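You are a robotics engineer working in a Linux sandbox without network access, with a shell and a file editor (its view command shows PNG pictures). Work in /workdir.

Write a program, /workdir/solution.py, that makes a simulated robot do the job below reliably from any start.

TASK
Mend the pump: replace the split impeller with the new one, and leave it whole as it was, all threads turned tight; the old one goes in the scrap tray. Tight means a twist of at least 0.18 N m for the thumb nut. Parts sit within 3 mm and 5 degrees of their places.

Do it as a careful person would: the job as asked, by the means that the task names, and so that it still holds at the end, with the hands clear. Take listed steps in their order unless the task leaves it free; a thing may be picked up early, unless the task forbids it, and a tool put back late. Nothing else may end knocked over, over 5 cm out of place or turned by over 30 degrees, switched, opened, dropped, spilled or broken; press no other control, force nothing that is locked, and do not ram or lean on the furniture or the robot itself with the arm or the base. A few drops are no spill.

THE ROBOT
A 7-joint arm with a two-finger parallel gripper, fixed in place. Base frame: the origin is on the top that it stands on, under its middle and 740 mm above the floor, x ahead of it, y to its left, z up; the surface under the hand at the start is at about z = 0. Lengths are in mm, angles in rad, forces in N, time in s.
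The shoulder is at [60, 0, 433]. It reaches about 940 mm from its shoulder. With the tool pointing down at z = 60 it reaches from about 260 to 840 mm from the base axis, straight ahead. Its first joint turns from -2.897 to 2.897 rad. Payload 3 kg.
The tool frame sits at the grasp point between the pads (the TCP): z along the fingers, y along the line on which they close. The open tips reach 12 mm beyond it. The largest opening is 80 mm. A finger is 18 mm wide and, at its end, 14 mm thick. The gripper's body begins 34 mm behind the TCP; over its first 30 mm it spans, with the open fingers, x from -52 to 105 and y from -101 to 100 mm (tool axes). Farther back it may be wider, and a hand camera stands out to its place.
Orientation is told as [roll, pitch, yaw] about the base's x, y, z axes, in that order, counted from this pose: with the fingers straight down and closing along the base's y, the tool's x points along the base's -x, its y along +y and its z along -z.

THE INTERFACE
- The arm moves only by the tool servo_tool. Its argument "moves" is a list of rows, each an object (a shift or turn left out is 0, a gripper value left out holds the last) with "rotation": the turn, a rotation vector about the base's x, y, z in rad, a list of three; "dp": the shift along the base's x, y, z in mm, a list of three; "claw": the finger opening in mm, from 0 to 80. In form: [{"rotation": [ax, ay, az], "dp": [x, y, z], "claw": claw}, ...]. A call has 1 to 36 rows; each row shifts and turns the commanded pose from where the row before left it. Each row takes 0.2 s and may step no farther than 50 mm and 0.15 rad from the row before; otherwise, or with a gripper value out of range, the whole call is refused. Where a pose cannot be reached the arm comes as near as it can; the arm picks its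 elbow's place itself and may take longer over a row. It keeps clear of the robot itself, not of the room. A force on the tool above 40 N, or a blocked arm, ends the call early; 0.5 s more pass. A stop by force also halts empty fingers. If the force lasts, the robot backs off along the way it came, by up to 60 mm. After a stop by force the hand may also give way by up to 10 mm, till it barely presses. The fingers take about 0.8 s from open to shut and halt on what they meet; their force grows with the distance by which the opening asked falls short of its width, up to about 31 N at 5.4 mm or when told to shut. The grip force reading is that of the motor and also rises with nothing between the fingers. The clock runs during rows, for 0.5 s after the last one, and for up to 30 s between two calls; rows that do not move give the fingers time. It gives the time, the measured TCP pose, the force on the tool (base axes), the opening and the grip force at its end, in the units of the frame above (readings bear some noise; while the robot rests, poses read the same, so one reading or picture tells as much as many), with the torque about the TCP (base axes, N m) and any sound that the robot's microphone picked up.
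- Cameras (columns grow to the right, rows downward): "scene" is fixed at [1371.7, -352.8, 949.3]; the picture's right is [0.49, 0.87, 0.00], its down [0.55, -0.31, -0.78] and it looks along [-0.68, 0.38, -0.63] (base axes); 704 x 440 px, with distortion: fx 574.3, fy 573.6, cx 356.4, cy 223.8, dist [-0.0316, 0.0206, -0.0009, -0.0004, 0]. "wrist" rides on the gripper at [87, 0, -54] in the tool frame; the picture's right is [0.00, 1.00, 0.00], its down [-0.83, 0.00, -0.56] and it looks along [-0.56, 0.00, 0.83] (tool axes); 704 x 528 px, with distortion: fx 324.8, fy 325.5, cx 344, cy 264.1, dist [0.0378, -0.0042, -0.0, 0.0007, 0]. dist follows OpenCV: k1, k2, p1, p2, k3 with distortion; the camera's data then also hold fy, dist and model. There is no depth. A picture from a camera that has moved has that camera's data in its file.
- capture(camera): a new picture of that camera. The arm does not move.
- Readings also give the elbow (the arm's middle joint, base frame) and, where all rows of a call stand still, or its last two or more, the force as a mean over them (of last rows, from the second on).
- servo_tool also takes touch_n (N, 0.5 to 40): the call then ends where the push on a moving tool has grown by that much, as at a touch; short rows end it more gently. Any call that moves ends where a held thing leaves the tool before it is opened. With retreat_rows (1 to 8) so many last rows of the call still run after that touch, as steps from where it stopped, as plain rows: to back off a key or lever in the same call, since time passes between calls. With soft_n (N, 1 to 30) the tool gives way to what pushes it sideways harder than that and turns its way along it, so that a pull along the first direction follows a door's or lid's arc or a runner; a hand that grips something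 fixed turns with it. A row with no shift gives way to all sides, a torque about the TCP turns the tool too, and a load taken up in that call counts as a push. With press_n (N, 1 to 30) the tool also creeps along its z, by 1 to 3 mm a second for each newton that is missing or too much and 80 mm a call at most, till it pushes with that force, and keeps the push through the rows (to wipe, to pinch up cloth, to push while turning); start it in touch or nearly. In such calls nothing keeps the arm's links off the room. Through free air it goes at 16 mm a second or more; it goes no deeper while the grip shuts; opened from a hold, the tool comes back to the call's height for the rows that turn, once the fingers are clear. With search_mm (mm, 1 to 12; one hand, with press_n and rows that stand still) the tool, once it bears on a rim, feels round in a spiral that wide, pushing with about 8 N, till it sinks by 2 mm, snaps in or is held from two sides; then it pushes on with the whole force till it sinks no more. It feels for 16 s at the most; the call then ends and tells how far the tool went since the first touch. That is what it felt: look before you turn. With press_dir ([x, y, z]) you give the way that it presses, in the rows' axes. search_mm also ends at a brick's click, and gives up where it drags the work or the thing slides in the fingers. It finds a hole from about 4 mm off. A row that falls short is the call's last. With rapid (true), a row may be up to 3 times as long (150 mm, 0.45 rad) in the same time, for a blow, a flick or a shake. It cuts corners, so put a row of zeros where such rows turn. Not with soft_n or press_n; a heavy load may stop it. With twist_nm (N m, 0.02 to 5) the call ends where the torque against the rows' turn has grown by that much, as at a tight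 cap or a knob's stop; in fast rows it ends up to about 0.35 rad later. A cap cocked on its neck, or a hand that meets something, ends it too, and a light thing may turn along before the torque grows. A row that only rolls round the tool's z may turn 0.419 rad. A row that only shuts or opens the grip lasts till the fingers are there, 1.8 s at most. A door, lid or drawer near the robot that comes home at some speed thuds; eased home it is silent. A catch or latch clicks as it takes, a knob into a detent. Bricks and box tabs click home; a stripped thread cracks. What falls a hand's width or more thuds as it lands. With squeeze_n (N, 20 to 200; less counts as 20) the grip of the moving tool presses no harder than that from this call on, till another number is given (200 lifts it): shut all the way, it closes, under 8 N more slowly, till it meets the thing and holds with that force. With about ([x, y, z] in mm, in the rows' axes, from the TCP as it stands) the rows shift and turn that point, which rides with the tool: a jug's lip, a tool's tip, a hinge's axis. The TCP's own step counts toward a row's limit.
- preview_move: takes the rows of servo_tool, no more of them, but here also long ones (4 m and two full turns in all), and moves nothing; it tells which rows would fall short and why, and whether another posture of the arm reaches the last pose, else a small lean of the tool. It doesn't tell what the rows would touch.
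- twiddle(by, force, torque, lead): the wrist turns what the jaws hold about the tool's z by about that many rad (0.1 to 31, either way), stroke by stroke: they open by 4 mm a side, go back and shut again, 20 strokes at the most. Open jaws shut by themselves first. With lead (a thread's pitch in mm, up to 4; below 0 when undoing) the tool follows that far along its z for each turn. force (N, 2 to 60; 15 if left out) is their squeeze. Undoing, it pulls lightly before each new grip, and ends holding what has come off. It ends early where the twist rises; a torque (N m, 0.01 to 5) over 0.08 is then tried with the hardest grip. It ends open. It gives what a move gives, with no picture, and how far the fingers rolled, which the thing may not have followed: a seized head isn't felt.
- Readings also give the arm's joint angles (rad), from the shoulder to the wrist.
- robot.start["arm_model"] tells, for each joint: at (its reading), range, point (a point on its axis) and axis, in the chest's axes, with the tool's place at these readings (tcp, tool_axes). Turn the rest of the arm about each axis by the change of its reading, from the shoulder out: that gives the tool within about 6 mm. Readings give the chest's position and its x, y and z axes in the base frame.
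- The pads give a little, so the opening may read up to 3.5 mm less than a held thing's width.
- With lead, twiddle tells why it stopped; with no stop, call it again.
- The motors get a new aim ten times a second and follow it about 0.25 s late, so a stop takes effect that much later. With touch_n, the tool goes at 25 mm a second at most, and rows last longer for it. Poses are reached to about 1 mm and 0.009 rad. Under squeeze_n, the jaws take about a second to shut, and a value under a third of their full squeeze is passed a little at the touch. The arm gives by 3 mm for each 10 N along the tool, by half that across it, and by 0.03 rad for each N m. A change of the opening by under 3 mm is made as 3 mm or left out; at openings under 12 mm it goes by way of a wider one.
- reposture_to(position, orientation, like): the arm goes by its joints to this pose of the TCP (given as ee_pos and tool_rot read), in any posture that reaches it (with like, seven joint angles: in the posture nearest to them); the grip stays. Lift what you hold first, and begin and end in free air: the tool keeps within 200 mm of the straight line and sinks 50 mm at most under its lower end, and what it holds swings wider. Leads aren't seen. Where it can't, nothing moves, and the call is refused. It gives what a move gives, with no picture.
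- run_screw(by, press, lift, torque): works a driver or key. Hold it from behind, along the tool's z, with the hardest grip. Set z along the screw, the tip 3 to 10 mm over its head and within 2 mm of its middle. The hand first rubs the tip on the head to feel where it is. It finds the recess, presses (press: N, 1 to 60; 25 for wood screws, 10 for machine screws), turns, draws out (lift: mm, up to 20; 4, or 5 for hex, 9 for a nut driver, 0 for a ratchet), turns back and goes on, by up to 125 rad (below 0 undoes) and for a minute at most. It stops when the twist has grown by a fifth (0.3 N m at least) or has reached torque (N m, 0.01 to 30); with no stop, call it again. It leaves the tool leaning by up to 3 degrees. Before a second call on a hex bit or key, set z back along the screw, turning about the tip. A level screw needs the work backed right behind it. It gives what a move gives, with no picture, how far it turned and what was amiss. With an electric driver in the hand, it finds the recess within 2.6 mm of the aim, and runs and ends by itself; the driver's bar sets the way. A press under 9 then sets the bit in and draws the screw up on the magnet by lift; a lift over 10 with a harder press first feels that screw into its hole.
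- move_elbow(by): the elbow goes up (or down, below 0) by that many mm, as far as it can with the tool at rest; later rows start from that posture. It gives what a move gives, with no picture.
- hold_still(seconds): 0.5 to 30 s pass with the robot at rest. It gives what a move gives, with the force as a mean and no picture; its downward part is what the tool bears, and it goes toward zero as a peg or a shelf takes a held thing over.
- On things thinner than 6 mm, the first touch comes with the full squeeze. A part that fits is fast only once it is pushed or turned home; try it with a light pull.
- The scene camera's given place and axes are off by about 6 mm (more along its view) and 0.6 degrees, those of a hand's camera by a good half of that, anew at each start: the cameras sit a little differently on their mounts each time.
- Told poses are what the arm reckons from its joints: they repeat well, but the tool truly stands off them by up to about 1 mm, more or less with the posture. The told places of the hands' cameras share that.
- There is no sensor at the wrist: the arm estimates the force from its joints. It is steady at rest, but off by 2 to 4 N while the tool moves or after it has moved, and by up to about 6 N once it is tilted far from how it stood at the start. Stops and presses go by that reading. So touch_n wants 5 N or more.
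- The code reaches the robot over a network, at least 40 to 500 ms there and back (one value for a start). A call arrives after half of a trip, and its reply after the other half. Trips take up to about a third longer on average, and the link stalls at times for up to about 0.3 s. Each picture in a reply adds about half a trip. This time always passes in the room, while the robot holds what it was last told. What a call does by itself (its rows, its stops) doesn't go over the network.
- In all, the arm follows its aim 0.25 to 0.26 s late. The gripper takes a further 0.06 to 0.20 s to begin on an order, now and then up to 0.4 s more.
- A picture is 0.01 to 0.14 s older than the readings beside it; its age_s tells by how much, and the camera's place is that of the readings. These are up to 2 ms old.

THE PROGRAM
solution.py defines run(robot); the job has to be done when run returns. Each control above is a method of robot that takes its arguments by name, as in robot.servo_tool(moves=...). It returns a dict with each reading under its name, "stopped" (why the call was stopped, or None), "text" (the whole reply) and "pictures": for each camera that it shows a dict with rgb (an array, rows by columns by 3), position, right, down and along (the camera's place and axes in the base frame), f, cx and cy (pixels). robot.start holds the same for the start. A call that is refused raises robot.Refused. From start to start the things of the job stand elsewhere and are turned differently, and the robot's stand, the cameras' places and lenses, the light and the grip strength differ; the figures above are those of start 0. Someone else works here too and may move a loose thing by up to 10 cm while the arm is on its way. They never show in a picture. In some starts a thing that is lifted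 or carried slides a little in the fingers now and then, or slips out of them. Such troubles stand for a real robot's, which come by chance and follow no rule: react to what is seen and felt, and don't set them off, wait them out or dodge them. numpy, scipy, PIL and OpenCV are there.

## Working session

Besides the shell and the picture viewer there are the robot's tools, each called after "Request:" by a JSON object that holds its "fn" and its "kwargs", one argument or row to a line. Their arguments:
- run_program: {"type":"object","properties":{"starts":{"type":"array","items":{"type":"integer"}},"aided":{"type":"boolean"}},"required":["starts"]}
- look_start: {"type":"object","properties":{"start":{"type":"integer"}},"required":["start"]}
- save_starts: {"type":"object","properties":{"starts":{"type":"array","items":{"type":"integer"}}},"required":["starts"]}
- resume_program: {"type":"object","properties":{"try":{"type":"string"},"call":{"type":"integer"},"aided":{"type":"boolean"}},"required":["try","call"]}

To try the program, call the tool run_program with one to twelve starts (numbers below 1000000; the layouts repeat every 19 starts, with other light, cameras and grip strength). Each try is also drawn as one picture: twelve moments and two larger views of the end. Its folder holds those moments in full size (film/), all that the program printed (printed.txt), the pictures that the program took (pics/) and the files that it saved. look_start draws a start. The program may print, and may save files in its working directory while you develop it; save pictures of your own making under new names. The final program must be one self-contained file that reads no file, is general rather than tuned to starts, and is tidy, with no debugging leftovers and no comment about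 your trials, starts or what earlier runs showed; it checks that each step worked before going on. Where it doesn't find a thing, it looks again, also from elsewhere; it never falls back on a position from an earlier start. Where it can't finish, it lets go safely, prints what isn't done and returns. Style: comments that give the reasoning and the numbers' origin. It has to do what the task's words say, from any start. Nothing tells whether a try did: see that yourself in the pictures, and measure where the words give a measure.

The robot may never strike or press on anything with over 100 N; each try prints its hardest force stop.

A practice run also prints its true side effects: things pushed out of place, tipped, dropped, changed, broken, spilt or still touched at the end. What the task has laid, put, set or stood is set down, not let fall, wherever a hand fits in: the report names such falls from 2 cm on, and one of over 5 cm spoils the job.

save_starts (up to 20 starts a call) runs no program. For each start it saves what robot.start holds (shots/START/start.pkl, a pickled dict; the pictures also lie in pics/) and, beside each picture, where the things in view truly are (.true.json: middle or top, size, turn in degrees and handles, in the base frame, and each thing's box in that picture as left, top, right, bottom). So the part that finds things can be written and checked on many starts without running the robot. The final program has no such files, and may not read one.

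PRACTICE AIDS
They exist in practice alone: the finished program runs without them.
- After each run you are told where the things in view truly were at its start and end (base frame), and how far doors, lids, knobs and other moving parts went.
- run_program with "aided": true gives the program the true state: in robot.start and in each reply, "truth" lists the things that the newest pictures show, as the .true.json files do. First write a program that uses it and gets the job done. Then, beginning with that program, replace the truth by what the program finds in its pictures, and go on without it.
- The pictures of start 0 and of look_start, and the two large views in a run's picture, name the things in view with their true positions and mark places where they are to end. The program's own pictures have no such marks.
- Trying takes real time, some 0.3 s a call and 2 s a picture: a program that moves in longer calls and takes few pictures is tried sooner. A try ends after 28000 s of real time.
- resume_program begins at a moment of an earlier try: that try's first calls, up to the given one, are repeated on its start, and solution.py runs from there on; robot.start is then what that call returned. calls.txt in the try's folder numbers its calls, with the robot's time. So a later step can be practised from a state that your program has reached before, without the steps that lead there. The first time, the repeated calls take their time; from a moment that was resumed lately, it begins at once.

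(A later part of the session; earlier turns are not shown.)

```bash
cd /workdir; ls; wc -l src/*.py; cat src/10_geometry.py src/20_parts.py
```

```text
build.sh
dev
pics
runs
shots
solution.py
src
src_v1
start0
  200 src/10_geometry.py
   88 src/20_parts.py
  282 src/30_vision.py
  168 src/40_arm.py
  321 src/50_bench.py
  454 src/60_job.py
   97 src/90_dev.py
 1610 total
from collections import namedtuple

import cv2
import numpy as np
from scipy import ndimage
from scipy.spatial.transform import Rotation

# --------------------------------------------------------------------------
# Poses are 4 x 4 matrices; lengths are in mm and angles in rad.
# --------------------------------------------------------------------------

DEG = np.pi / 180
FINGERS_DOWN = np.diag([-1.0, 1.0, -1.0, 1.0])  # the tool at roll = pitch = yaw = 0


def pose(position=(0, 0, 0), turn=(0, 0, 0)):
    """The pose with this origin and this rotation vector."""
    T = np.eye(4)
    T[:3, :3] = cv2.Rodrigues(np.array(turn, float))[0]
    T[:3, 3] = position
    return T


def upright(x=0.0, y=0.0, z=0.0, yaw=0.0):
    return pose((x, y, z), (0, 0, yaw))


def inverse(T):
    return np.linalg.inv(T)


def apply(T, points):
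    return np.asarray(points, float) @ T[:3, :3].T + T[:3, 3]


def turn_of(T):
    return Rotation.from_matrix(T[:3, :3]).as_rotvec()


def yaw_of(T):
    return np.arctan2(T[1, 0], T[0, 0])


def tilt_of(T):
    return np.arccos(np.clip(T[2, 2], -1, 1))


def lean_of(tool):
    """How far the fingers point away from straight down."""
    return tilt_of(tool @ FINGERS_DOWN)


def levelled(T):
    return upright(*T[:3, 3], yaw_of(T))


def wrap(angle, period=2 * np.pi):
    return (angle + period / 2) % period - period / 2


def shifted(T, shift):
    """T moved along the base's axes."""
    return pose(shift) @ T


def raised(T, by):
    return shifted(T, (0, 0, by))


def gap(A, B):
    """The distance between two poses' origins on the table's plane."""
    return np.hypot(*(A[:2, 3] - B[:2, 3]))


# --------------------------------------------------------------------------
# Shapes: every part is a few cylinders and boxes, plus lines on its faces.
# --------------------------------------------------------------------------

def circle(radius, z, x=0.0, y=0.0):
    """Points about 1.5 mm apart on a level circle, and their tangents."""
    a = np.linspace(0, 2 * np.pi, int(np.clip(4.1 * radius, 12, 100)), endpoint=False)
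    c, s = np.cos(a), np.sin(a)
    return np.c_[x + radius * c, y + radius * s, z + 0 * a], np.c_[-s, c, 0 * a]


def line(a, b):
    """Points about 1.5 mm apart on a line (40 at most), and their tangents."""
    a, b = np.array(a, float), np.array(b, float)
    length = np.linalg.norm(b - a)
    n = int(np.clip(length / 1.53, 1, 40))
    t = (np.arange(n) + 0.5) / n
    return a + np.outer(t, b - a), np.tile((b - a) / length, (n, 1))


def outline(corners, z):
    """The sides of a level polygon."""
    return [line((*a, z), (*b, z)) for a, b in zip(corners, corners[1:] + corners[:1])]


class Solid:
    """A box or a cylinder round its own z. `edges` names those that show in pictures:
    t(op), b(ottom), s(ides)."""

    def __init__(self, round_, frame, half, edges, colour):
        self.round, self.frame, self.half = round_, frame, np.array(half, float)
        self.edges, self.colour, self.back = edges, colour, inverse(frame)

    def curves(self, eye):
        """Its edges as seen from `eye`: (points, tangents) in the part's frame."""
        a, b, h = self.half
        ends = [z for key, z in (('t', h), ('b', -h)) if key in self.edges]
        if self.round:
            found = [circle(a, z) for z in ends]
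            x, y, _ = apply(self.back, eye)
            spread = np.arccos(min(1.0, a / max(np.hypot(x, y), 1e-6)))
            posts = [(a * np.cos(t), a * np.sin(t)) for t in np.arctan2(y, x) + np.array([-spread, spread])]
        else:
            posts = [(a, b), (-a, b), (-a, -b), (a, -b)]
            found = [side for z in ends for side in outline(posts, z)]
        if 's' in self.edges:
            found += [line((*post, -h), (*post, h)) for post in posts]
        return [(apply(self.frame, P), D @ self.frame[:3, :3].T) for P, D in found]

    def corners(self):
        """Points whose hull is the solid."""
        a = np.arange(16) * np.pi / 8
        ring = np.c_[np.cos(a), np.sin(a)] if self.round else [(1, 1), (-1, 1), (-1, -1), (1, -1)]
        return apply(self.frame, np.array([(x, y, z) for x, y in ring for z in (-1, 1)]) * self.half)

    def hides(self, eye, points):
        """Which points lie behind or inside it. It is shrunk a little, so as not to hide its own edges."""
        o, d = apply(self.back, eye), (points - eye) @ self.back[:3, :3].T + 1e-9
        half = self.half - 0.15
        t1, t2 = (-half - o) / d, (half - o) / d
        enter, leave = np.minimum(t1, t2), np.maximum(t1, t2)
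        if self.round:
            a, b = (d[:, :2] ** 2).sum(1), d[:, :2] @ o[:2]
            root = np.sqrt(np.maximum(b * b - a * (o[:2] @ o[:2] - half[0] ** 2), 0))
            enter[:, 0], leave[:, 0] = (-b - root) / a, (-b + root) / a
        return np.maximum(enter.max(1), 0) < np.minimum(leave.min(1), 1)

    def distance(self, points):
        """Signed distance of points in the part's frame from its surface."""
        q = np.abs(points @ self.back[:3, :3].T + self.back[:3, 3])
        if self.round:
            q[..., 0], q[..., 1] = np.hypot(q[..., 0], q[..., 1]), -1e6
        q -= self.half
        return np.linalg.norm(np.maximum(q, 0), axis=-1) + np.minimum(q.max(-1), 0)

    def skin(self, step):
        """Points about `step` apart on its surface, its edges included."""
        grid = np.stack(np.meshgrid(*[np.linspace(-1, 1, int(np.ceil(2 * h / step)) + 1) for h in self.half]), -1)
        P = grid.reshape(-1, 3)
        P = P[np.abs(P).max(1) > 0.999]
        if self.round:  # draw each square of the grid in to a circle
            P[:, :2] *= (np.abs(P[:, :2]).max(1) / np.maximum(np.hypot(P[:, 0], P[:, 1]), 1e-9))[:, None]
        return apply(self.frame, P * self.half)


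def cylinder(radius, z0, z1, at=np.eye(4), edges='tbs', colour=None):
    return Solid(True, at @ upright(z=(z0 + z1) / 2), (radius, radius, (z1 - z0) / 2), edges, colour)


def box(low, high, at=np.eye(4), edges='tbs', colour=None):
    low, high = np.array(low, float), np.array(high, float)
    return Solid(False, at @ pose((low + high) / 2), (high - low) / 2, edges, colour)


class Shape:
    def __init__(self, solids, marks=()):
        self.solids, self.marks = list(solids), list(marks)

    def at(self, T):
        return Shape([Solid(s.round, T @ s.frame, s.half, s.edges, s.colour) for s in self.solids],
                     [(apply(T, P), D @ T[:3, :3].T) for P, D in self.marks])

    def __add__(self, other):
        return Shape(self.solids + other.solids, self.marks + other.marks)

    def curves(self, eye):
        found = self.marks + [c for s in self.solids if s.edges for c in s.curves(eye)]
        return np.vstack([P for P, _ in found]), np.vstack([D for _, D in found])

    def corners(self):
        return np.vstack([s.corners() for s in self.solids])

    def hides(self, eye, points):
        hidden = np.zeros(len(points), bool)
        for s in self.solids:
            hidden |= s.hides(eye, points)
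        return hidden

    def distance(self, points):
        return np.min([s.distance(points) for s in self.solids], axis=0)

    def skin(self, step):
        return np.vstack([s.skin(step) for s in self.solids])


NOTHING = Shape([])


# --------------------------------------------------------------------------
# The things of the job. Sizes were measured on the parts in the hand camera.
# Each stands on z = 0 of its own frame; the pump's x points out of its outlet.
# --------------------------------------------------------------------------

# Colours are told against the table's, so that the light's colour and strength drop out:
# log(red / green), log(blue / green), log brightness; then how far hue and brightness stray in shade.
WOOD = (0.0, 0.0, 0.0, 0.11, 0.85)
RED = (0.8, 0.2, -0.7, 0.3, 1.2)
BLUE = (-0.41, 0.45, -0.65, 0.17, 0.9)
PALE = (-0.14, 0.27, -0.2, 0.11, 0.9)
GREY = (-0.18, 0.31, -0.45, 0.14, 0.85)
DARK = (-0.19, 0.34, -0.9, 0.12, 0.6)
CREAM = (-0.12, 0.17, -0.15, 0.08, 0.95)
BROWN = (0.07, -0.01, -1.05, 0.14, 0.6)

STUDS = [upright(yaw=a) @ upright(40) for a in (45 * DEG, 225 * DEG)]
STUD_TIP = 114.5
PITCH = 1.0  # of the studs' right-hand thread
LEAD = PITCH / (2 * np.pi)  # a nut's travel for each rad
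THREAD = 6.0  # a nut comes free of the thread so far above its seat


def ears(height, colour):
    """The two bored ears by which the chamber and the cover sit on the studs."""
    return Shape([cylinder(9, 0, height, stud, colour=colour) for stud in STUDS]
                 + [box((-14, -4, 0), (-8.5, 4, height), stud, edges='') for stud in STUDS],
                 [circle(4.5, height, *stud[:2, 3]) for stud in STUDS])


def impeller(colour):
    return Shape([cylinder(18, 0, 3.1, edges='tb', colour=colour), cylinder(7, 1, 21.3, edges='s', colour=colour),
                  cylinder(6.3, 20, 22, edges='t')]
                 + [box((5, -1, 3.1), (18, 1, 13.4), upright(yaw=k * 60 * DEG)) for k in range(6)])


ARROW = [(44.9, -9.3), (63.2, -9.3), (63.2, -15.2), (76.5, -6.1), (63.2, 3.0), (63.2, -2.9), (44.9, -2.9)]
MOTOR = Shape(
    [box((-80, -55, 0), (80, 55, 9), edges='t', colour=BLUE),
     box((-37, -31, 8), (37, 31, 25), edges=''), box((-36, -25, 8), (34, 25, 63), edges=''),
     cylinder(32, 63, 70, edges='t'), cylinder(12.7, 70, 73, edges=''), cylinder(3, 73, 86.4, edges='t')]
    + [solid for stud in STUDS for solid in (cylinder(9, 63, 70.6, stud, edges='t'),
                                             cylinder(2.95, 70, 113, stud, edges='s'),
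                                             cylinder(2, 110, STUD_TIP, stud, edges='t'))],
    [circle(3.35, 11.7, x, y) for x in (-70, 70) for y in (-45, 45)]  # the plate's screws
    + [circle(22.2, 70.5), circle(24.6, 70.5)] + outline(ARROW, 9.1))  # the sealing ring, the arrow

OUTLET = pose((0, 0, 13.3), (0, 90 * DEG, 0))
CHAMBER = ears(26, GREY) + Shape(
    [cylinder(26, 0, 26, colour=GREY), cylinder(9.1, 20, 44.6, OUTLET, edges='s', colour=GREY),
     cylinder(9.7, 44.6, 49.4, OUTLET)], [circle(11.9, 26)])
COVER = ears(6, CREAM) + Shape(
    [cylinder(26, 0, 6, colour=CREAM), cylinder(13.1, 2, 17, edges='s', colour=CREAM),
     cylinder(13.85, 17, 19, edges='t'), cylinder(12.7, 17, 21, edges='t')], [circle(10, 21)])
NUT = Shape([cylinder(8.6, 0, 3.5, edges='tb'), cylinder(6.95, 1, 22, edges='s', colour=RED),
             cylinder(13.1, 21.2, 31.8, colour=RED)])
WHOLE_PUMP = (MOTOR + CHAMBER.at(upright(z=70)) + COVER.at(upright(z=96))
              + NUT.at(STUDS[0] @ upright(z=102)) + NUT.at(STUDS[1] @ upright(z=102)))

TRAY = Shape([box((-60, -45, 0), (60, 45, 4), edges='', colour=DARK)]
             + [box(low, high, upright(yaw=a), edges='', colour=DARK) for a in (0, np.pi)
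                for low, high in (((-58, 45, 0), (58, 49.5, 29.5)), ((60, -43, 0), (64.5, 43, 29.5)))],
             [line(*apply(upright(yaw=a), ends)) for a in (0, np.pi)  # the rim, without its round corners
              for ends in ([(-52, 50, 30), (52, 50, 30)], [(65, -37, 30), (65, 37, 30)])])
TRAY_FLOOR = 4.0

# The leaflet is an A3 card that leans back on a foot; its frame is at the middle of its lower edge.
LEAFLET_CARD = pose((0, 0, 1.5), (62 * DEG, 0, 0))
LEAFLET = Shape([box((-210, 0, -3), (210, 299, 0), LEAFLET_CARD, edges='t', colour=PALE),
                 box((-210, 5, 0), (210, 193, 3), edges='')])

# The robot's own plate overhangs the table; on it stand a post and the arm, which keeps clear of itself.
STAND = Shape([box((-215, -135, 0), (155, 225, 105)), cylinder(35, 105, 700, upright(-160, 165))])
ARM_FOOT = Shape([cylinder(95, 105, 520, upright(50))])


def fingers(opening, spare=0.0):
    """The two fingers in the tool's frame, `spare` larger than they are."""
    y = opening / 2
    return Shape([box(np.subtract(low, spare), np.add(high, spare), upright(yaw=a), edges='') for a in (0, np.pi)
                  for low, high in (((-9.5, y + 1, -11), (9.5, y + 15, 12)), ((-11, y + 4, -40), (11, y + 31, -11)))])


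# The rest of the hand, in the tool's frame: body, flange, camera, and the box opposite the camera.
PALM = Shape([box((-32, -102, -104), (32, 102, -35)), box((-44, -95, -150), (44, 95, -104)),
              box((30, -22, -88), (118, 22, -38)), box((-53, -20, -80), (-30, 20, -38))])
```

```bash
cd /workdir; cat src/30_vision.py
```

```text
# --------------------------------------------------------------------------
# Seeing
# --------------------------------------------------------------------------

class View:
    """A picture with its camera's pose and lens. `hand` is what of the robot shows in it."""

    def __init__(self, picture, hand=NOTHING, mount=np.eye(4), wood=None):
        axes = np.array([picture[key] for key in ('right', 'down', 'along')]).T
        self.camera = pose(picture['position'], Rotation.from_matrix(axes).as_rotvec()) @ mount
        self.lens = np.array([[picture['f'], 0, picture['cx']], [0, picture['fy'], picture['cy']], [0, 0, 1]])
        self.distortion = np.array(picture['dist'], float)
        rgb = picture['rgb'].astype(np.float32)
        self.size = np.array(rgb.shape[1::-1])
        self.image = cv2.GaussianBlur(rgb, (0, 0), 0.6)  # just enough to calm the grain
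        self.hand, self.open = hand, ~self.silhouette(hand)
        logs = np.log(cv2.GaussianBlur(rgb, (0, 0), 1.0) + 4)
        tone = np.dstack([logs[..., 0] - logs[..., 1], logs[..., 2] - logs[..., 1], logs.mean(2)])
        self.wood = self.table_tone(tone, wood)
        self.tone, self.likenesses = tone - self.wood, {}

    @property
    def eye(self):
        return self.camera[:3, 3]

    def table_tone(self, tone, known):
        """The table is the yellowest large area within reach: start there and move to the nearest mode."""
        v, u = np.mgrid[0:self.size[1]:6, 0:self.size[0]:6].reshape(2, -1)
        near = np.linalg.norm(self.onto(np.c_[u, v], 0), axis=1) < 1000
        tones = tone[v, u][near & self.open[v, u]]
        mode = known
        if known is None:
            mode = np.median(tones[tones[:, 1] <= np.percentile(tones[:, 1], 25)], axis=0)
        for _ in range(4):
            alike = np.linalg.norm((tones - mode)[:, :2], axis=1) < 0.06
            if alike.sum() > 200:
                mode = np.median(tones[alike], axis=0)
        return mode.astype(np.float32)

    def project(self, points, camera=None):
        q = apply(inverse(self.camera if camera is None else camera), points)
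        x, y = (q[..., k] / np.maximum(q[..., 2], 1e-3) for k in (0, 1))
        k1, k2, p1, p2, k3 = self.distortion
        r = np.minimum(x * x + y * y, 3)  # the lens's polynomial holds only within the picture
        gain = 1 + r * (k1 + r * (k2 + r * k3)) + 2 * (p1 * y + p2 * x).clip(-0.1, 0.1)
        return np.stack([x * gain + p2 * r, y * gain + p1 * r], -1) * self.lens.diagonal()[:2] + self.lens[:2, 2]

    def onto(self, pixels, z):
        """Where the rays of these pixels meet the level plane at height z."""
        flat = cv2.undistortPoints(np.array(pixels, float).reshape(-1, 1, 2), self.lens, self.distortion)[:, 0]
        rays = np.c_[flat, np.ones(len(flat))] @ self.camera[:3, :3].T
        return self.eye + rays * ((z - self.eye[2]) / np.minimum(rays[:, 2:], -1e-3))

    def sample(self, image, points):
        """The image's values at these places; NaN for those out of view or behind the hand."""
        uv = self.project(points)
        u, v = np.moveaxis(np.rint(uv.clip(0, self.size - 1)).astype(int), -1, 0)
        return np.where(((uv >= 0) & (uv <= self.size - 1)).all(-1) & self.open[v, u], image[v, u], np.nan)

    def silhouette(self, shape, rim=0):
        mask = np.zeros(self.size[::-1], np.uint8)
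        for solid in shape.solids:
            corners = self.project(solid.corners()).clip(-5000, 5000)
            cv2.fillConvexPoly(mask, cv2.convexHull(np.rint(corners * 8).astype(np.int32)), 1, shift=3)
        return (cv2.dilate(mask, np.ones((2 * rim + 1, 2 * rim + 1))) if rim else mask) > 0

    def likeness(self, colour):
        """From 0 to 1, how near each pixel is to this colour."""
        if colour not in self.likenesses:
            off = np.square((self.tone - np.float32(colour[:3])) / np.float32(colour[3:4] + colour[3:]))
            self.likenesses[colour] = np.exp(-np.square(off.sum(2)))
        return self.likenesses[colour]

    def edges_near(self, pixels, normals, reach):
        """For each pixel: how far along its normal the likeliest edge within `reach` lies, and its contrast."""
        steps = np.arange(-reach - 1, reach + 1.01, 0.5)
        profile = 0
        for side in (-1, 0, 1):  # averaged over three lines side by side
            at = (pixels + side * normals[:, ::-1] * (-1, 1))[:, None] + steps[:, None] * normals[:, None]
            profile = profile + cv2.remap(self.image, at.astype(np.float32), None, cv2.INTER_LINEAR) / 3
        slope = np.linalg.norm(profile[:, 2:] - profile[:, :-2], axis=2)
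        before, here, after, steps = slope[:, :-2], slope[:, 1:-1], slope[:, 2:], steps[2:-2]
        merit = (here >= before) * (here >= after) * np.sqrt(here) * np.exp(-(steps / reach) ** 2)
        best = np.arange(len(pixels)), merit.argmax(1)
        a, b, c = before[best], here[best], after[best]
        return steps[best[1]] + 0.25 * (a - c) / np.minimum(a - 2 * b + c, -1e-6), b * (merit[best] > 0)

    def match_edges(self, shape, others, reach):
        """The shape's visible edge points, with their normals in the picture, their offsets to the
        picture's edges, and a weight from 0 (grain) to 1 (a clear edge)."""
        points, tangents = shape.curves(self.eye)
        pixels = self.project(points)
        along = self.project(points + 0.1 * tangents) - pixels
        length = np.linalg.norm(along, axis=1)
        keep = ((pixels > 5) & (pixels < self.size - 6)).all(1) & (length > 0.3 * np.median(length))
        keep[keep] = ~(shape + others + self.hand).hides(self.eye, points[keep])
        if not keep.any():
            return np.zeros((0, 3)), np.zeros((0, 2)), np.zeros(0), np.zeros(0)
        normals = along[keep, ::-1] * (1, -1) / length[keep, None]
        offsets, contrast = self.edges_near(pixels[keep], normals, reach)
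        return points[keep], normals, offsets, np.clip((contrast - 2.5) / 6, 0, 1)


def fit(shape, guess, spread, views, others=NOTHING, reaches=(8, 5, 3, 2, 1.5), axes=None, mount_spread=None):
    """Move a shape from `guess` till its edges lie on the pictures' edges.

    `spread` is how far off the guess may be: three shifts and three turns, along the base's axes or those
    of the pose `axes`. `reaches` is how many pixels each round looks for edges. With `mount_spread` the
    camera's seat on the hand is fitted as well. Returns the pose, the share of its edges that were
    found, and the seat's error."""
    axes = pose(guess[:3, 3]) if axes is None else axes
    sigma = np.r_[spread, [] if mount_spread is None else mount_spread]
    x = np.zeros(len(sigma))  # the unknowns, in units of their spreads

    def state(x):
        step = np.r_[x * sigma, np.zeros(6)]
        return axes @ pose(step[:3], step[3:6]) @ inverse(axes) @ guess, pose(step[6:9], step[9:12])

    cameras = [view.camera for view in views]
    for reach in reaches:
        (T, mount), slopes, offsets, weights = state(x), [], [], []
        nearby = [state(x + 1e-3 * unit) for unit in np.eye(len(x))]
        for view, camera in zip(views, cameras):
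            view.camera = camera @ mount
            points, normals, offset, weight = view.match_edges(shape.at(T), others, reach)
            own, pixels = apply(inverse(T), points), view.project(points)
            slopes.append(np.stack([((view.project(apply(U, own), camera @ m) - pixels) * normals).sum(1) / 1e-3
                                    for U, m in nearby], 1))
            offsets.append(offset)
            weights.append(weight)
            view.camera = camera
        J, offsets, weights = np.vstack(slopes), np.concatenate(offsets), np.concatenate(weights)
        step = np.zeros(len(x))
        for _ in range(6):  # reweighted least squares: edges of other things get little say
            w = weights / (1 + (3 * (J @ step - offsets) / reach) ** 2) ** 2
            step = np.linalg.solve((J.T * w) @ J + np.eye(len(x)), (J.T * w) @ offsets - x)
        x += step
    T, mount = state(x)
    found = (weights * (np.abs(J @ step - offsets) < 0.9)).sum() / max(len(weights), 40)
    return T, found, mount


def colour_match(shape, views, others=NOTHING):
    """From 0 to 1, how well the visible faces have the shape's colours; each colour counts alike."""
    scores = []
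    for colour in {solid.colour for solid in shape.solids} - {None}:
        points = Shape([solid for solid in shape.solids if solid.colour == colour]).skin(6)
        values = np.array([view.sample(view.likeness(colour), points) for view in views])
        values[np.array([(shape + others).hides(view.eye, points) for view in views])] = np.nan
        scores.append(np.nansum(values) / max(np.isfinite(values).sum(), 5))
    return np.prod(scores) ** (1 / len(scores))


def pump_guesses(views):
    """Poses at which the whole pump may stand, best first: wherever two red spots are as far apart as
    its two knobs. The leaflet shows such spots too, so each guess is rated by the pump's colours."""
    guesses = []
    for view in views:
        _, _, stats, centres = cv2.connectedComponentsWithStats((view.likeness(RED) > 0.5).astype(np.uint8))
        spots = view.onto(centres, 124)[:, :2]  # the height of the red of a seated nut
        area = stats[:, 4] * (np.linalg.norm(view.onto(centres, 124) - view.eye, axis=1) / view.lens[0, 0]) ** 2
        spots = spots[(area > 150) & (area < 1500) & (np.linalg.norm(spots, axis=1) < 1000)]  # a nut shows 400 to 700 mm^2
        for a in spots:
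            for b in spots:
                if abs(np.linalg.norm(a - b) - 80) < 16:
                    guesses.append(upright(*(a + b) / 2, yaw=np.arctan2(*(a - b)[::-1]) - 45 * DEG))
    rated = [(colour_match(WHOLE_PUMP.at(T), views), T) for T in guesses]
    return sorted(rated, key=lambda item: -item[0])


CELL = 5.0
PLAN = np.stack(np.meshgrid(*2 * [np.arange(-950, 951, CELL)], 0.0), -1)[:, :, 0]  # the table, as far as the arm reaches


def looks_of(colour, points, views, known):
    """Per view, how near each place looks to the colour; NaN where it is out of sight or behind a known thing."""
    return np.array([view.sample(np.where(view.silhouette(known, 3), np.nan, view.likeness(colour)), points)
                     for view in views])


def bare_table(views):
    """The cells of PLAN that show wood from at least one side, and the whole top, which is their hull."""
    patches, _ = ndimage.label(ndimage.binary_opening((looks_of(WOOD, PLAN, views, NOTHING) > 0.5).any(0)))
    bare = patches == 1 + np.bincount(patches.ravel(), minlength=2)[1:].argmax()
    top = np.zeros(bare.shape, np.uint8)
    if bare.any():
        cv2.fillConvexPoly(top, cv2.convexHull(cv2.findNonZero(bare.astype(np.uint8))), 1)
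    return bare, ndimage.binary_erosion(top, iterations=3)


def clutter(views, known):
    """Points on whatever else stands on the table. Each cell that never shows wood is built
    up as long as no view sees the table through it."""
    looks = looks_of(WOOD, PLAN, views, known)
    standing = ndimage.binary_opening((looks <= 0.5).any(0) & ~(looks > 0.5).any(0), np.ones((3, 3)))
    points = []
    for z in np.arange(15.0, 300, 15):
        below = standing.copy()
        standing[below] = ~(looks_of(WOOD, PLAN[below] + (0, 0, z), views, known) > 0.5).any(0)
        points.append(PLAN[below & ~ndimage.binary_erosion(standing, border_value=1)] + (0, 0, z))
    return np.vstack(points)


def find_leaflet(views, bare, top):
    """The leaflet's pose, or None. Its lower edge has bare table before it and none behind it;
    its whole outline then has wood just outside and none just inside."""
    x, y = np.meshgrid(*2 * [np.arange(-43, 44) * CELL])
    guesses = []
    for yaw in np.arange(0, 360, 3) * DEG:
        u, v = np.abs(x * np.cos(yaw) + y * np.sin(yaw)), y * np.cos(yaw) - x * np.sin(yaw)
        strips = (bare, (u < 210) & (abs(v + 9) < 7)), (top & ~bare, (u < 210) & (abs(v - 13) < 11))
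        score = sum(cv2.filter2D(np.float32(cells), -1, strip / strip.sum()) for cells, strip in strips)
        guesses.append((score.max(), upright(*PLAN[np.unravel_index(score.argmax(), score.shape)], yaw)))
    rims = [np.vstack([P[::4] for P, _ in outline([(-u, -v), (u, -v), (u, 299 + v), (-u, 299 + v)], 0)])
            for u, v in ((213, 3), (207, -3))]
    for _, T in sorted(guesses, key=lambda item: -item[0])[:10]:
        for steps in ((12, 3, 0.015), (3, 1.5, 0.004)):
            near = [T @ upright(u, v, 0, yaw) for u, v, yaw in np.mgrid[-8:9, -4:5, -3:4].reshape(3, -1).T * steps]
            outside, inside = (looks_of(WOOD, np.array([apply(U @ LEAFLET_CARD, rim) for U in near]), views, NOTHING)
                               for rim in rims)
            T = near[np.nansum(outside - 2 * inside, axis=(0, 2)).argmax()]
        T, found, _ = fit(LEAFLET, T, (3, 3, 1, 0.01, 0.01, 0.01), views, reaches=(6, 6, 4, 3, 2))
        if found > 0.5 and colour_match(LEAFLET.at(T), views) > 0.4:
            return T
    return None


def slide_over(view, shape, evidence):
    """Slide the shape's outline over a picture of evidence for it. Returns how well it fills
    the best place near by (inside less around, up to 1), and by how many pixels it has to move."""
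    inside = view.silhouette(shape).astype(np.uint8)
    u, v, w, h = cv2.boundingRect(inside)
    if w * h < 30:
        return 0.0, np.zeros(2)
    rim, play = 2 + (w + h) // 20, (w + h) // 5
    inside = np.pad(inside[v:v + h, u:u + w], rim)
    around = cv2.dilate(inside, np.ones((2 * rim + 1, 2 * rim + 1))) - inside
    window = cv2.warpAffine(evidence, np.float32([[1, 0, rim + play - u], [0, 1, rim + play - v]]),
                            (w + 2 * (rim + play), h + 2 * (rim + play)), flags=cv2.INTER_NEAREST, borderValue=np.nan)
    pattern = np.float32(inside / inside.sum() - around / around.sum())
    _, score, _, at = cv2.minMaxLoc(cv2.matchTemplate(np.nan_to_num(window, nan=0.4), pattern, cv2.TM_CCORR))
    return score, np.subtract(at, play)


def meet(views, pixels, z, spread):
    """The point that these pixels show, if it lies within about `spread` of height z."""
    at, above = (np.array([view.onto(pixel, z + up)[0] for view, pixel in zip(views, pixels)]) for up in (0, 1))
    slope = above - at
    apart, spreading = at - at.mean(0), slope - slope.mean(0)
    rise = -(apart * spreading).sum() / ((spreading ** 2).sum() + (2 / spread) ** 2)  # a ray is good to 2 mm
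    return (at + rise * slope).mean(0)


def outline_guesses(thing, lies, spread, area, views, known, blind):
    """Where in `area` a thing may be, if it has one of the poses `lies` but for a shift: (score, pose), best first.

    On the table, all that isn't wood speaks for it; in front of `known` things, only its colour; and what
    `blind` covers tells nothing. Blobs of its size are picked on the plan and then tried with its outline."""
    evidence = [np.where(view.silhouette(known, 3), view.likeness(thing.colour), 1 - view.likeness(WOOD)) for view in views]
    for view, picture in zip(views, evidence):
        picture[view.silhouette(blind, 3) | ~view.open] = np.nan
    level = PLAN + (0, 0, apply(lies[0], thing.middle)[2])
    looks = np.array([view.sample(picture, level) for view, picture in zip(views, evidence)])
    plan = np.nansum(looks, axis=0) / np.maximum(np.isfinite(looks).sum(0), 1)
    blobs = np.subtract(*(ndimage.gaussian_filter(plan, share * thing.radius / CELL) for share in (0.5, 1.1)))
    peaks = np.argwhere((blobs == ndimage.maximum_filter(blobs, 7)) & (blobs > 0.06) & area)
    guesses = []
    for cell in sorted(map(tuple, peaks), key=lambda cell: -blobs[cell])[:6]:
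        square = level[cell] + np.mgrid[-1:2, -1:2, :1].reshape(3, -1).T * thing.radius
        shown = [np.isfinite(view.sample(picture, square)).sum() for view, picture in zip(views, evidence)]
        best = sorted((k for k in range(len(views)) if shown[k] >= max(shown) - 2),
                      key=lambda k: (-shown[k], np.linalg.norm(views[k].eye - level[cell])))[:3]
        for lie in lies:
            T = shifted(lie, PLAN[cell])
            shape, middle = thing.shape.at(T), apply(T, thing.middle)
            scores, moves = zip(*(slide_over(views[k], shape, evidence[k]) for k in best))
            if np.mean(scores) > 0.2:
                pixels = [views[k].project(middle) + move for k, move in zip(best, moves)]
                guesses.append((np.mean(scores), shifted(T, meet([views[k] for k in best], pixels, middle[2], spread) - middle)))
    return sorted(guesses, key=lambda item: -item[0])
```

```bash
cd /workdir; cat src/40_arm.py
```

```text
# --------------------------------------------------------------------------
# Moving
# --------------------------------------------------------------------------

class Trouble(Exception):
    """A step did not go as it should."""


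SHOULDER = np.array([60.0, 0.0, 433.0])
# The hand's twist is its yaw against the direction in which the arm points. The last joint
# lets it go from -2.08 to 3.65 rad; 0.3 is kept free at each end for the elbow's wandering.
TWIST_MIDDLE, TWIST_SPAN = 0.785, 2.56
HIGH = 380.0  # at this height of the TCP the hand clears everything, the 265 mm tall leaflet too
STILL = {'dp': [0, 0, 0]}


def stance(tool):
    """A tool pose as (radius, direction, height, twist, lean about x, lean about y). Straight lines
    in these numbers go round the robot, and never through the last joint's stop."""
    x, y, _ = tool[:3, 3] - SHOULDER
    lean = np.cross((0, 0, 1), -tool[:3, 2]) / np.sinc(lean_of(tool) / np.pi)
    direction = np.arctan2(y, x)
    twist = yaw_of(pose(turn=-lean) @ tool @ FINGERS_DOWN) - direction
    return np.array([np.hypot(x, y), direction, tool[2, 3], wrap(twist - TWIST_MIDDLE) + TWIST_MIDDLE, *lean[:2]])


def twist_of(tool):
    return stance(tool)[3]


def bearing(T):
    """The radius and direction of a place, seen from the shoulder."""
    return stance(pose(T[:3, 3]) @ FINGERS_DOWN)[:2]


def tool_at(radius, direction, height, twist, lean_x=0.0, lean_y=0.0):
    at = SHOULDER[0] + radius * np.cos(direction), radius * np.sin(direction), height
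    return pose(at, (lean_x, lean_y, 0)) @ upright(yaw=direction + twist) @ FINGERS_DOWN


def wrist_of(tool):
    """The wrist's middle: by the arm's model, 207 mm behind the TCP and 88 mm in toward the robot."""
    along = tool[:3, 2]
    outward = np.cross(along, np.cross((0, 0, 1), tool[:3, 3] - SHOULDER))
    return tool[:3, 3] - 207 * along - 88 * outward / np.linalg.norm(outward)


def within_reach(tool):
    """The arm's two long links hold the wrist from 212 to 719 mm off the shoulder.
    Leaning by more than 55 degrees would bring the wrist down on the table."""
    return (lean_of(tool) < 55 * DEG and 200 < np.linalg.norm(wrist_of(tool) - SHOULDER) < 708
            and abs(twist_of(tool) - TWIST_MIDDLE) < TWIST_SPAN)


def kept_out(tool):
    """The pose, moved outward if need be till its wrist is 216 mm off the shoulder. To come nearer,
    the arm would swing its elbow far to one side, and from there it may not find its way on."""
    x, y, z = wrist_of(tool) - SHOULDER
    lack = np.sqrt(max(216 ** 2 - z ** 2, 0)) - np.hypot(x, y)
    return shifted(tool, np.array([x, y, 0]) * max(lack, 0) / np.hypot(x, y))


def rows_along(poses, stride=40.0, turn=0.14):
    """servo_tool's rows through these poses: at most `stride` mm and `turn` rad each."""
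    rows = []
    for a, b in zip(poses, poses[1:]):
        shift, rotation = b[:3, 3] - a[:3, 3], turn_of(b @ inverse(a))
        n = max(1, int(np.ceil(max(np.linalg.norm(shift) / stride, np.linalg.norm(rotation) / turn))))
        rows += [{'dp': list(shift / n), 'rotation': list(rotation / n)}] * n
    return rows


def between(A, B):
    """Poses on the way from A to B, evenly spaced in stance and about one row apart."""
    a, b = stance(A), stance(B)
    length = np.linalg.norm([b[0] - a[0], (b[1] - a[1]) * max(a[0], b[0]), b[2] - a[2]])
    turn = abs(b[1] + b[3] - a[1] - a[3]) + np.linalg.norm(b[4:] - a[4:])
    n = max(1, int(np.ceil(max(length / 38, turn / 0.135))))
    return [kept_out(tool_at(*c)) for c in np.linspace(a, b, n + 1)[1:]]


def clearance(tool, opening, points, load=NOTHING):
    """How much room the hand has to these points and to the table, beyond what it should have: 1.5 mm for
    the fingers and their load, whose places are known well, and 9 mm for the body and the wrist (3 mm to
    the table, which is known exactly). What the fingers lack counts fourfold, so that -5 still means clear."""
    near = points[np.abs(points - tool[:3, 3]).max(1) < 330]
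    own = np.vstack([apply(inverse(tool), near), [0, 0, 500]])
    own = own[(np.abs(own[:, :2]).max(1) < 150) & (own[:, 2] > -190)]
    tips, wrist = fingers(opening), wrist_of(tool)
    low_tips, low_body = (apply(tool, shape.corners())[:, 2].min() for shape in (tips, PALM))
    fine = min((tips + load).distance(own).min(), low_tips, low_body - 1.5) - 1.5
    round_wrist = min(np.linalg.norm(near - wrist, axis=1).min(initial=500) - 100, wrist[2] - 65)
    return min(4 * fine, min(PALM.distance(own).min(), round_wrist) - 9)


class Arm:
    def __init__(self, robot):
        self.robot = robot
        self.read(robot.start)

    def read(self, reply):
        turn = Rotation.from_euler('xyz', reply['tool_rot']).as_rotvec()
        self.tool = pose(reply['ee_pos'], turn) @ FINGERS_DOWN
        self.opening, self.torque = reply['grip_width'], reply['moment'][2]

    def run(self, rows, **options):
        """Send rows, 36 a call. Returns why they were stopped, or None."""
        for k in range(0, len(rows), 36):
            try:
                reply = self.robot.servo_tool(moves=rows[k:k + 36], **options)
            except self.robot.Refused as refusal:
                raise Trouble(f'a move was refused ({refusal})')
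            self.read(reply)
            if reply['stopped']:
                return reply['stopped']
        return None

    def can_reach(self, tool):
        """within_reach() is only rough for a leaning hand, so then the robot is asked."""
        if lean_of(tool) < 0.3:
            return True
        above = raised(tool, 120)
        way = [self.tool] + between(self.tool, above)[2:-1:3] + [above, tool]
        return 'fall short' not in self.robot.preview_move(moves=rows_along(way, 1000, 3))['text']

    def follow(self, *legs, stride=40.0):
        """Go through free air along lists of poses, halting between them so that no corner is cut."""
        rows, last = [], self.tool
        for leg in filter(None, legs):
            rows += rows_along([last] + leg, stride) + [STILL]
            last = leg[-1]
        stopped = self.run(rows + [STILL])
        off = inverse(last) @ self.tool
        if stopped or np.linalg.norm(off[:3, 3]) > 20 or np.linalg.norm(turn_of(off)) > 0.15:
            raise Trouble(f'the arm did not get where it was sent ({stopped or "out of reach"})')

    def rise(self, by):
        self.follow(between(self.tool, raised(self.tool, by)))

    def trim(self, goal):
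        """A short move that ends on the goal. The joints stick by up to 1 mm, so it is tried again."""
        for _ in range(3):
            self.follow([goal])
            if np.linalg.norm(self.tool[:3, 3] - goal[:3, 3]) < 0.6:
                break

    def feel(self, goal, stride=2.5, touch=12):
        """Go slowly toward the goal, and stop at a touch. The force reading wanders by 4 N while the
        arm moves, so less than 10 N would stop it in mid-air. Returns how far it fell short along its way."""
        way = goal[:3, 3] - self.tool[:3, 3]
        self.run(rows_along([self.tool, goal], stride), touch_n=touch)
        return (goal[:3, 3] - self.tool[:3, 3]) @ way / max(np.linalg.norm(way), 1e-6)

    def idle_torque(self):
        """What the torque about the vertical reads with nothing on the hand: up to 0.15 N m either way."""
        return self.robot.hold_still(seconds=2)['moment'][2]

    def grip(self, opening):
        self.run([{'claw': opening}])

    def roll(self, angle, rise=0.0, first=(), step=0.4, **options):
        """After the rows `first`, turn the hand about the vertical. A row that only rolls may turn 0.419 rad."""
        n = max(1, int(np.ceil(abs(angle) / step)))
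        stopped = self.run(list(first) + [{'rotation': [0, 0, angle / n], 'dp': [0, 0, rise / n]}] * n, **options)
        if stopped:
            raise Trouble(f'the hand was stopped in turning ({stopped})')
```

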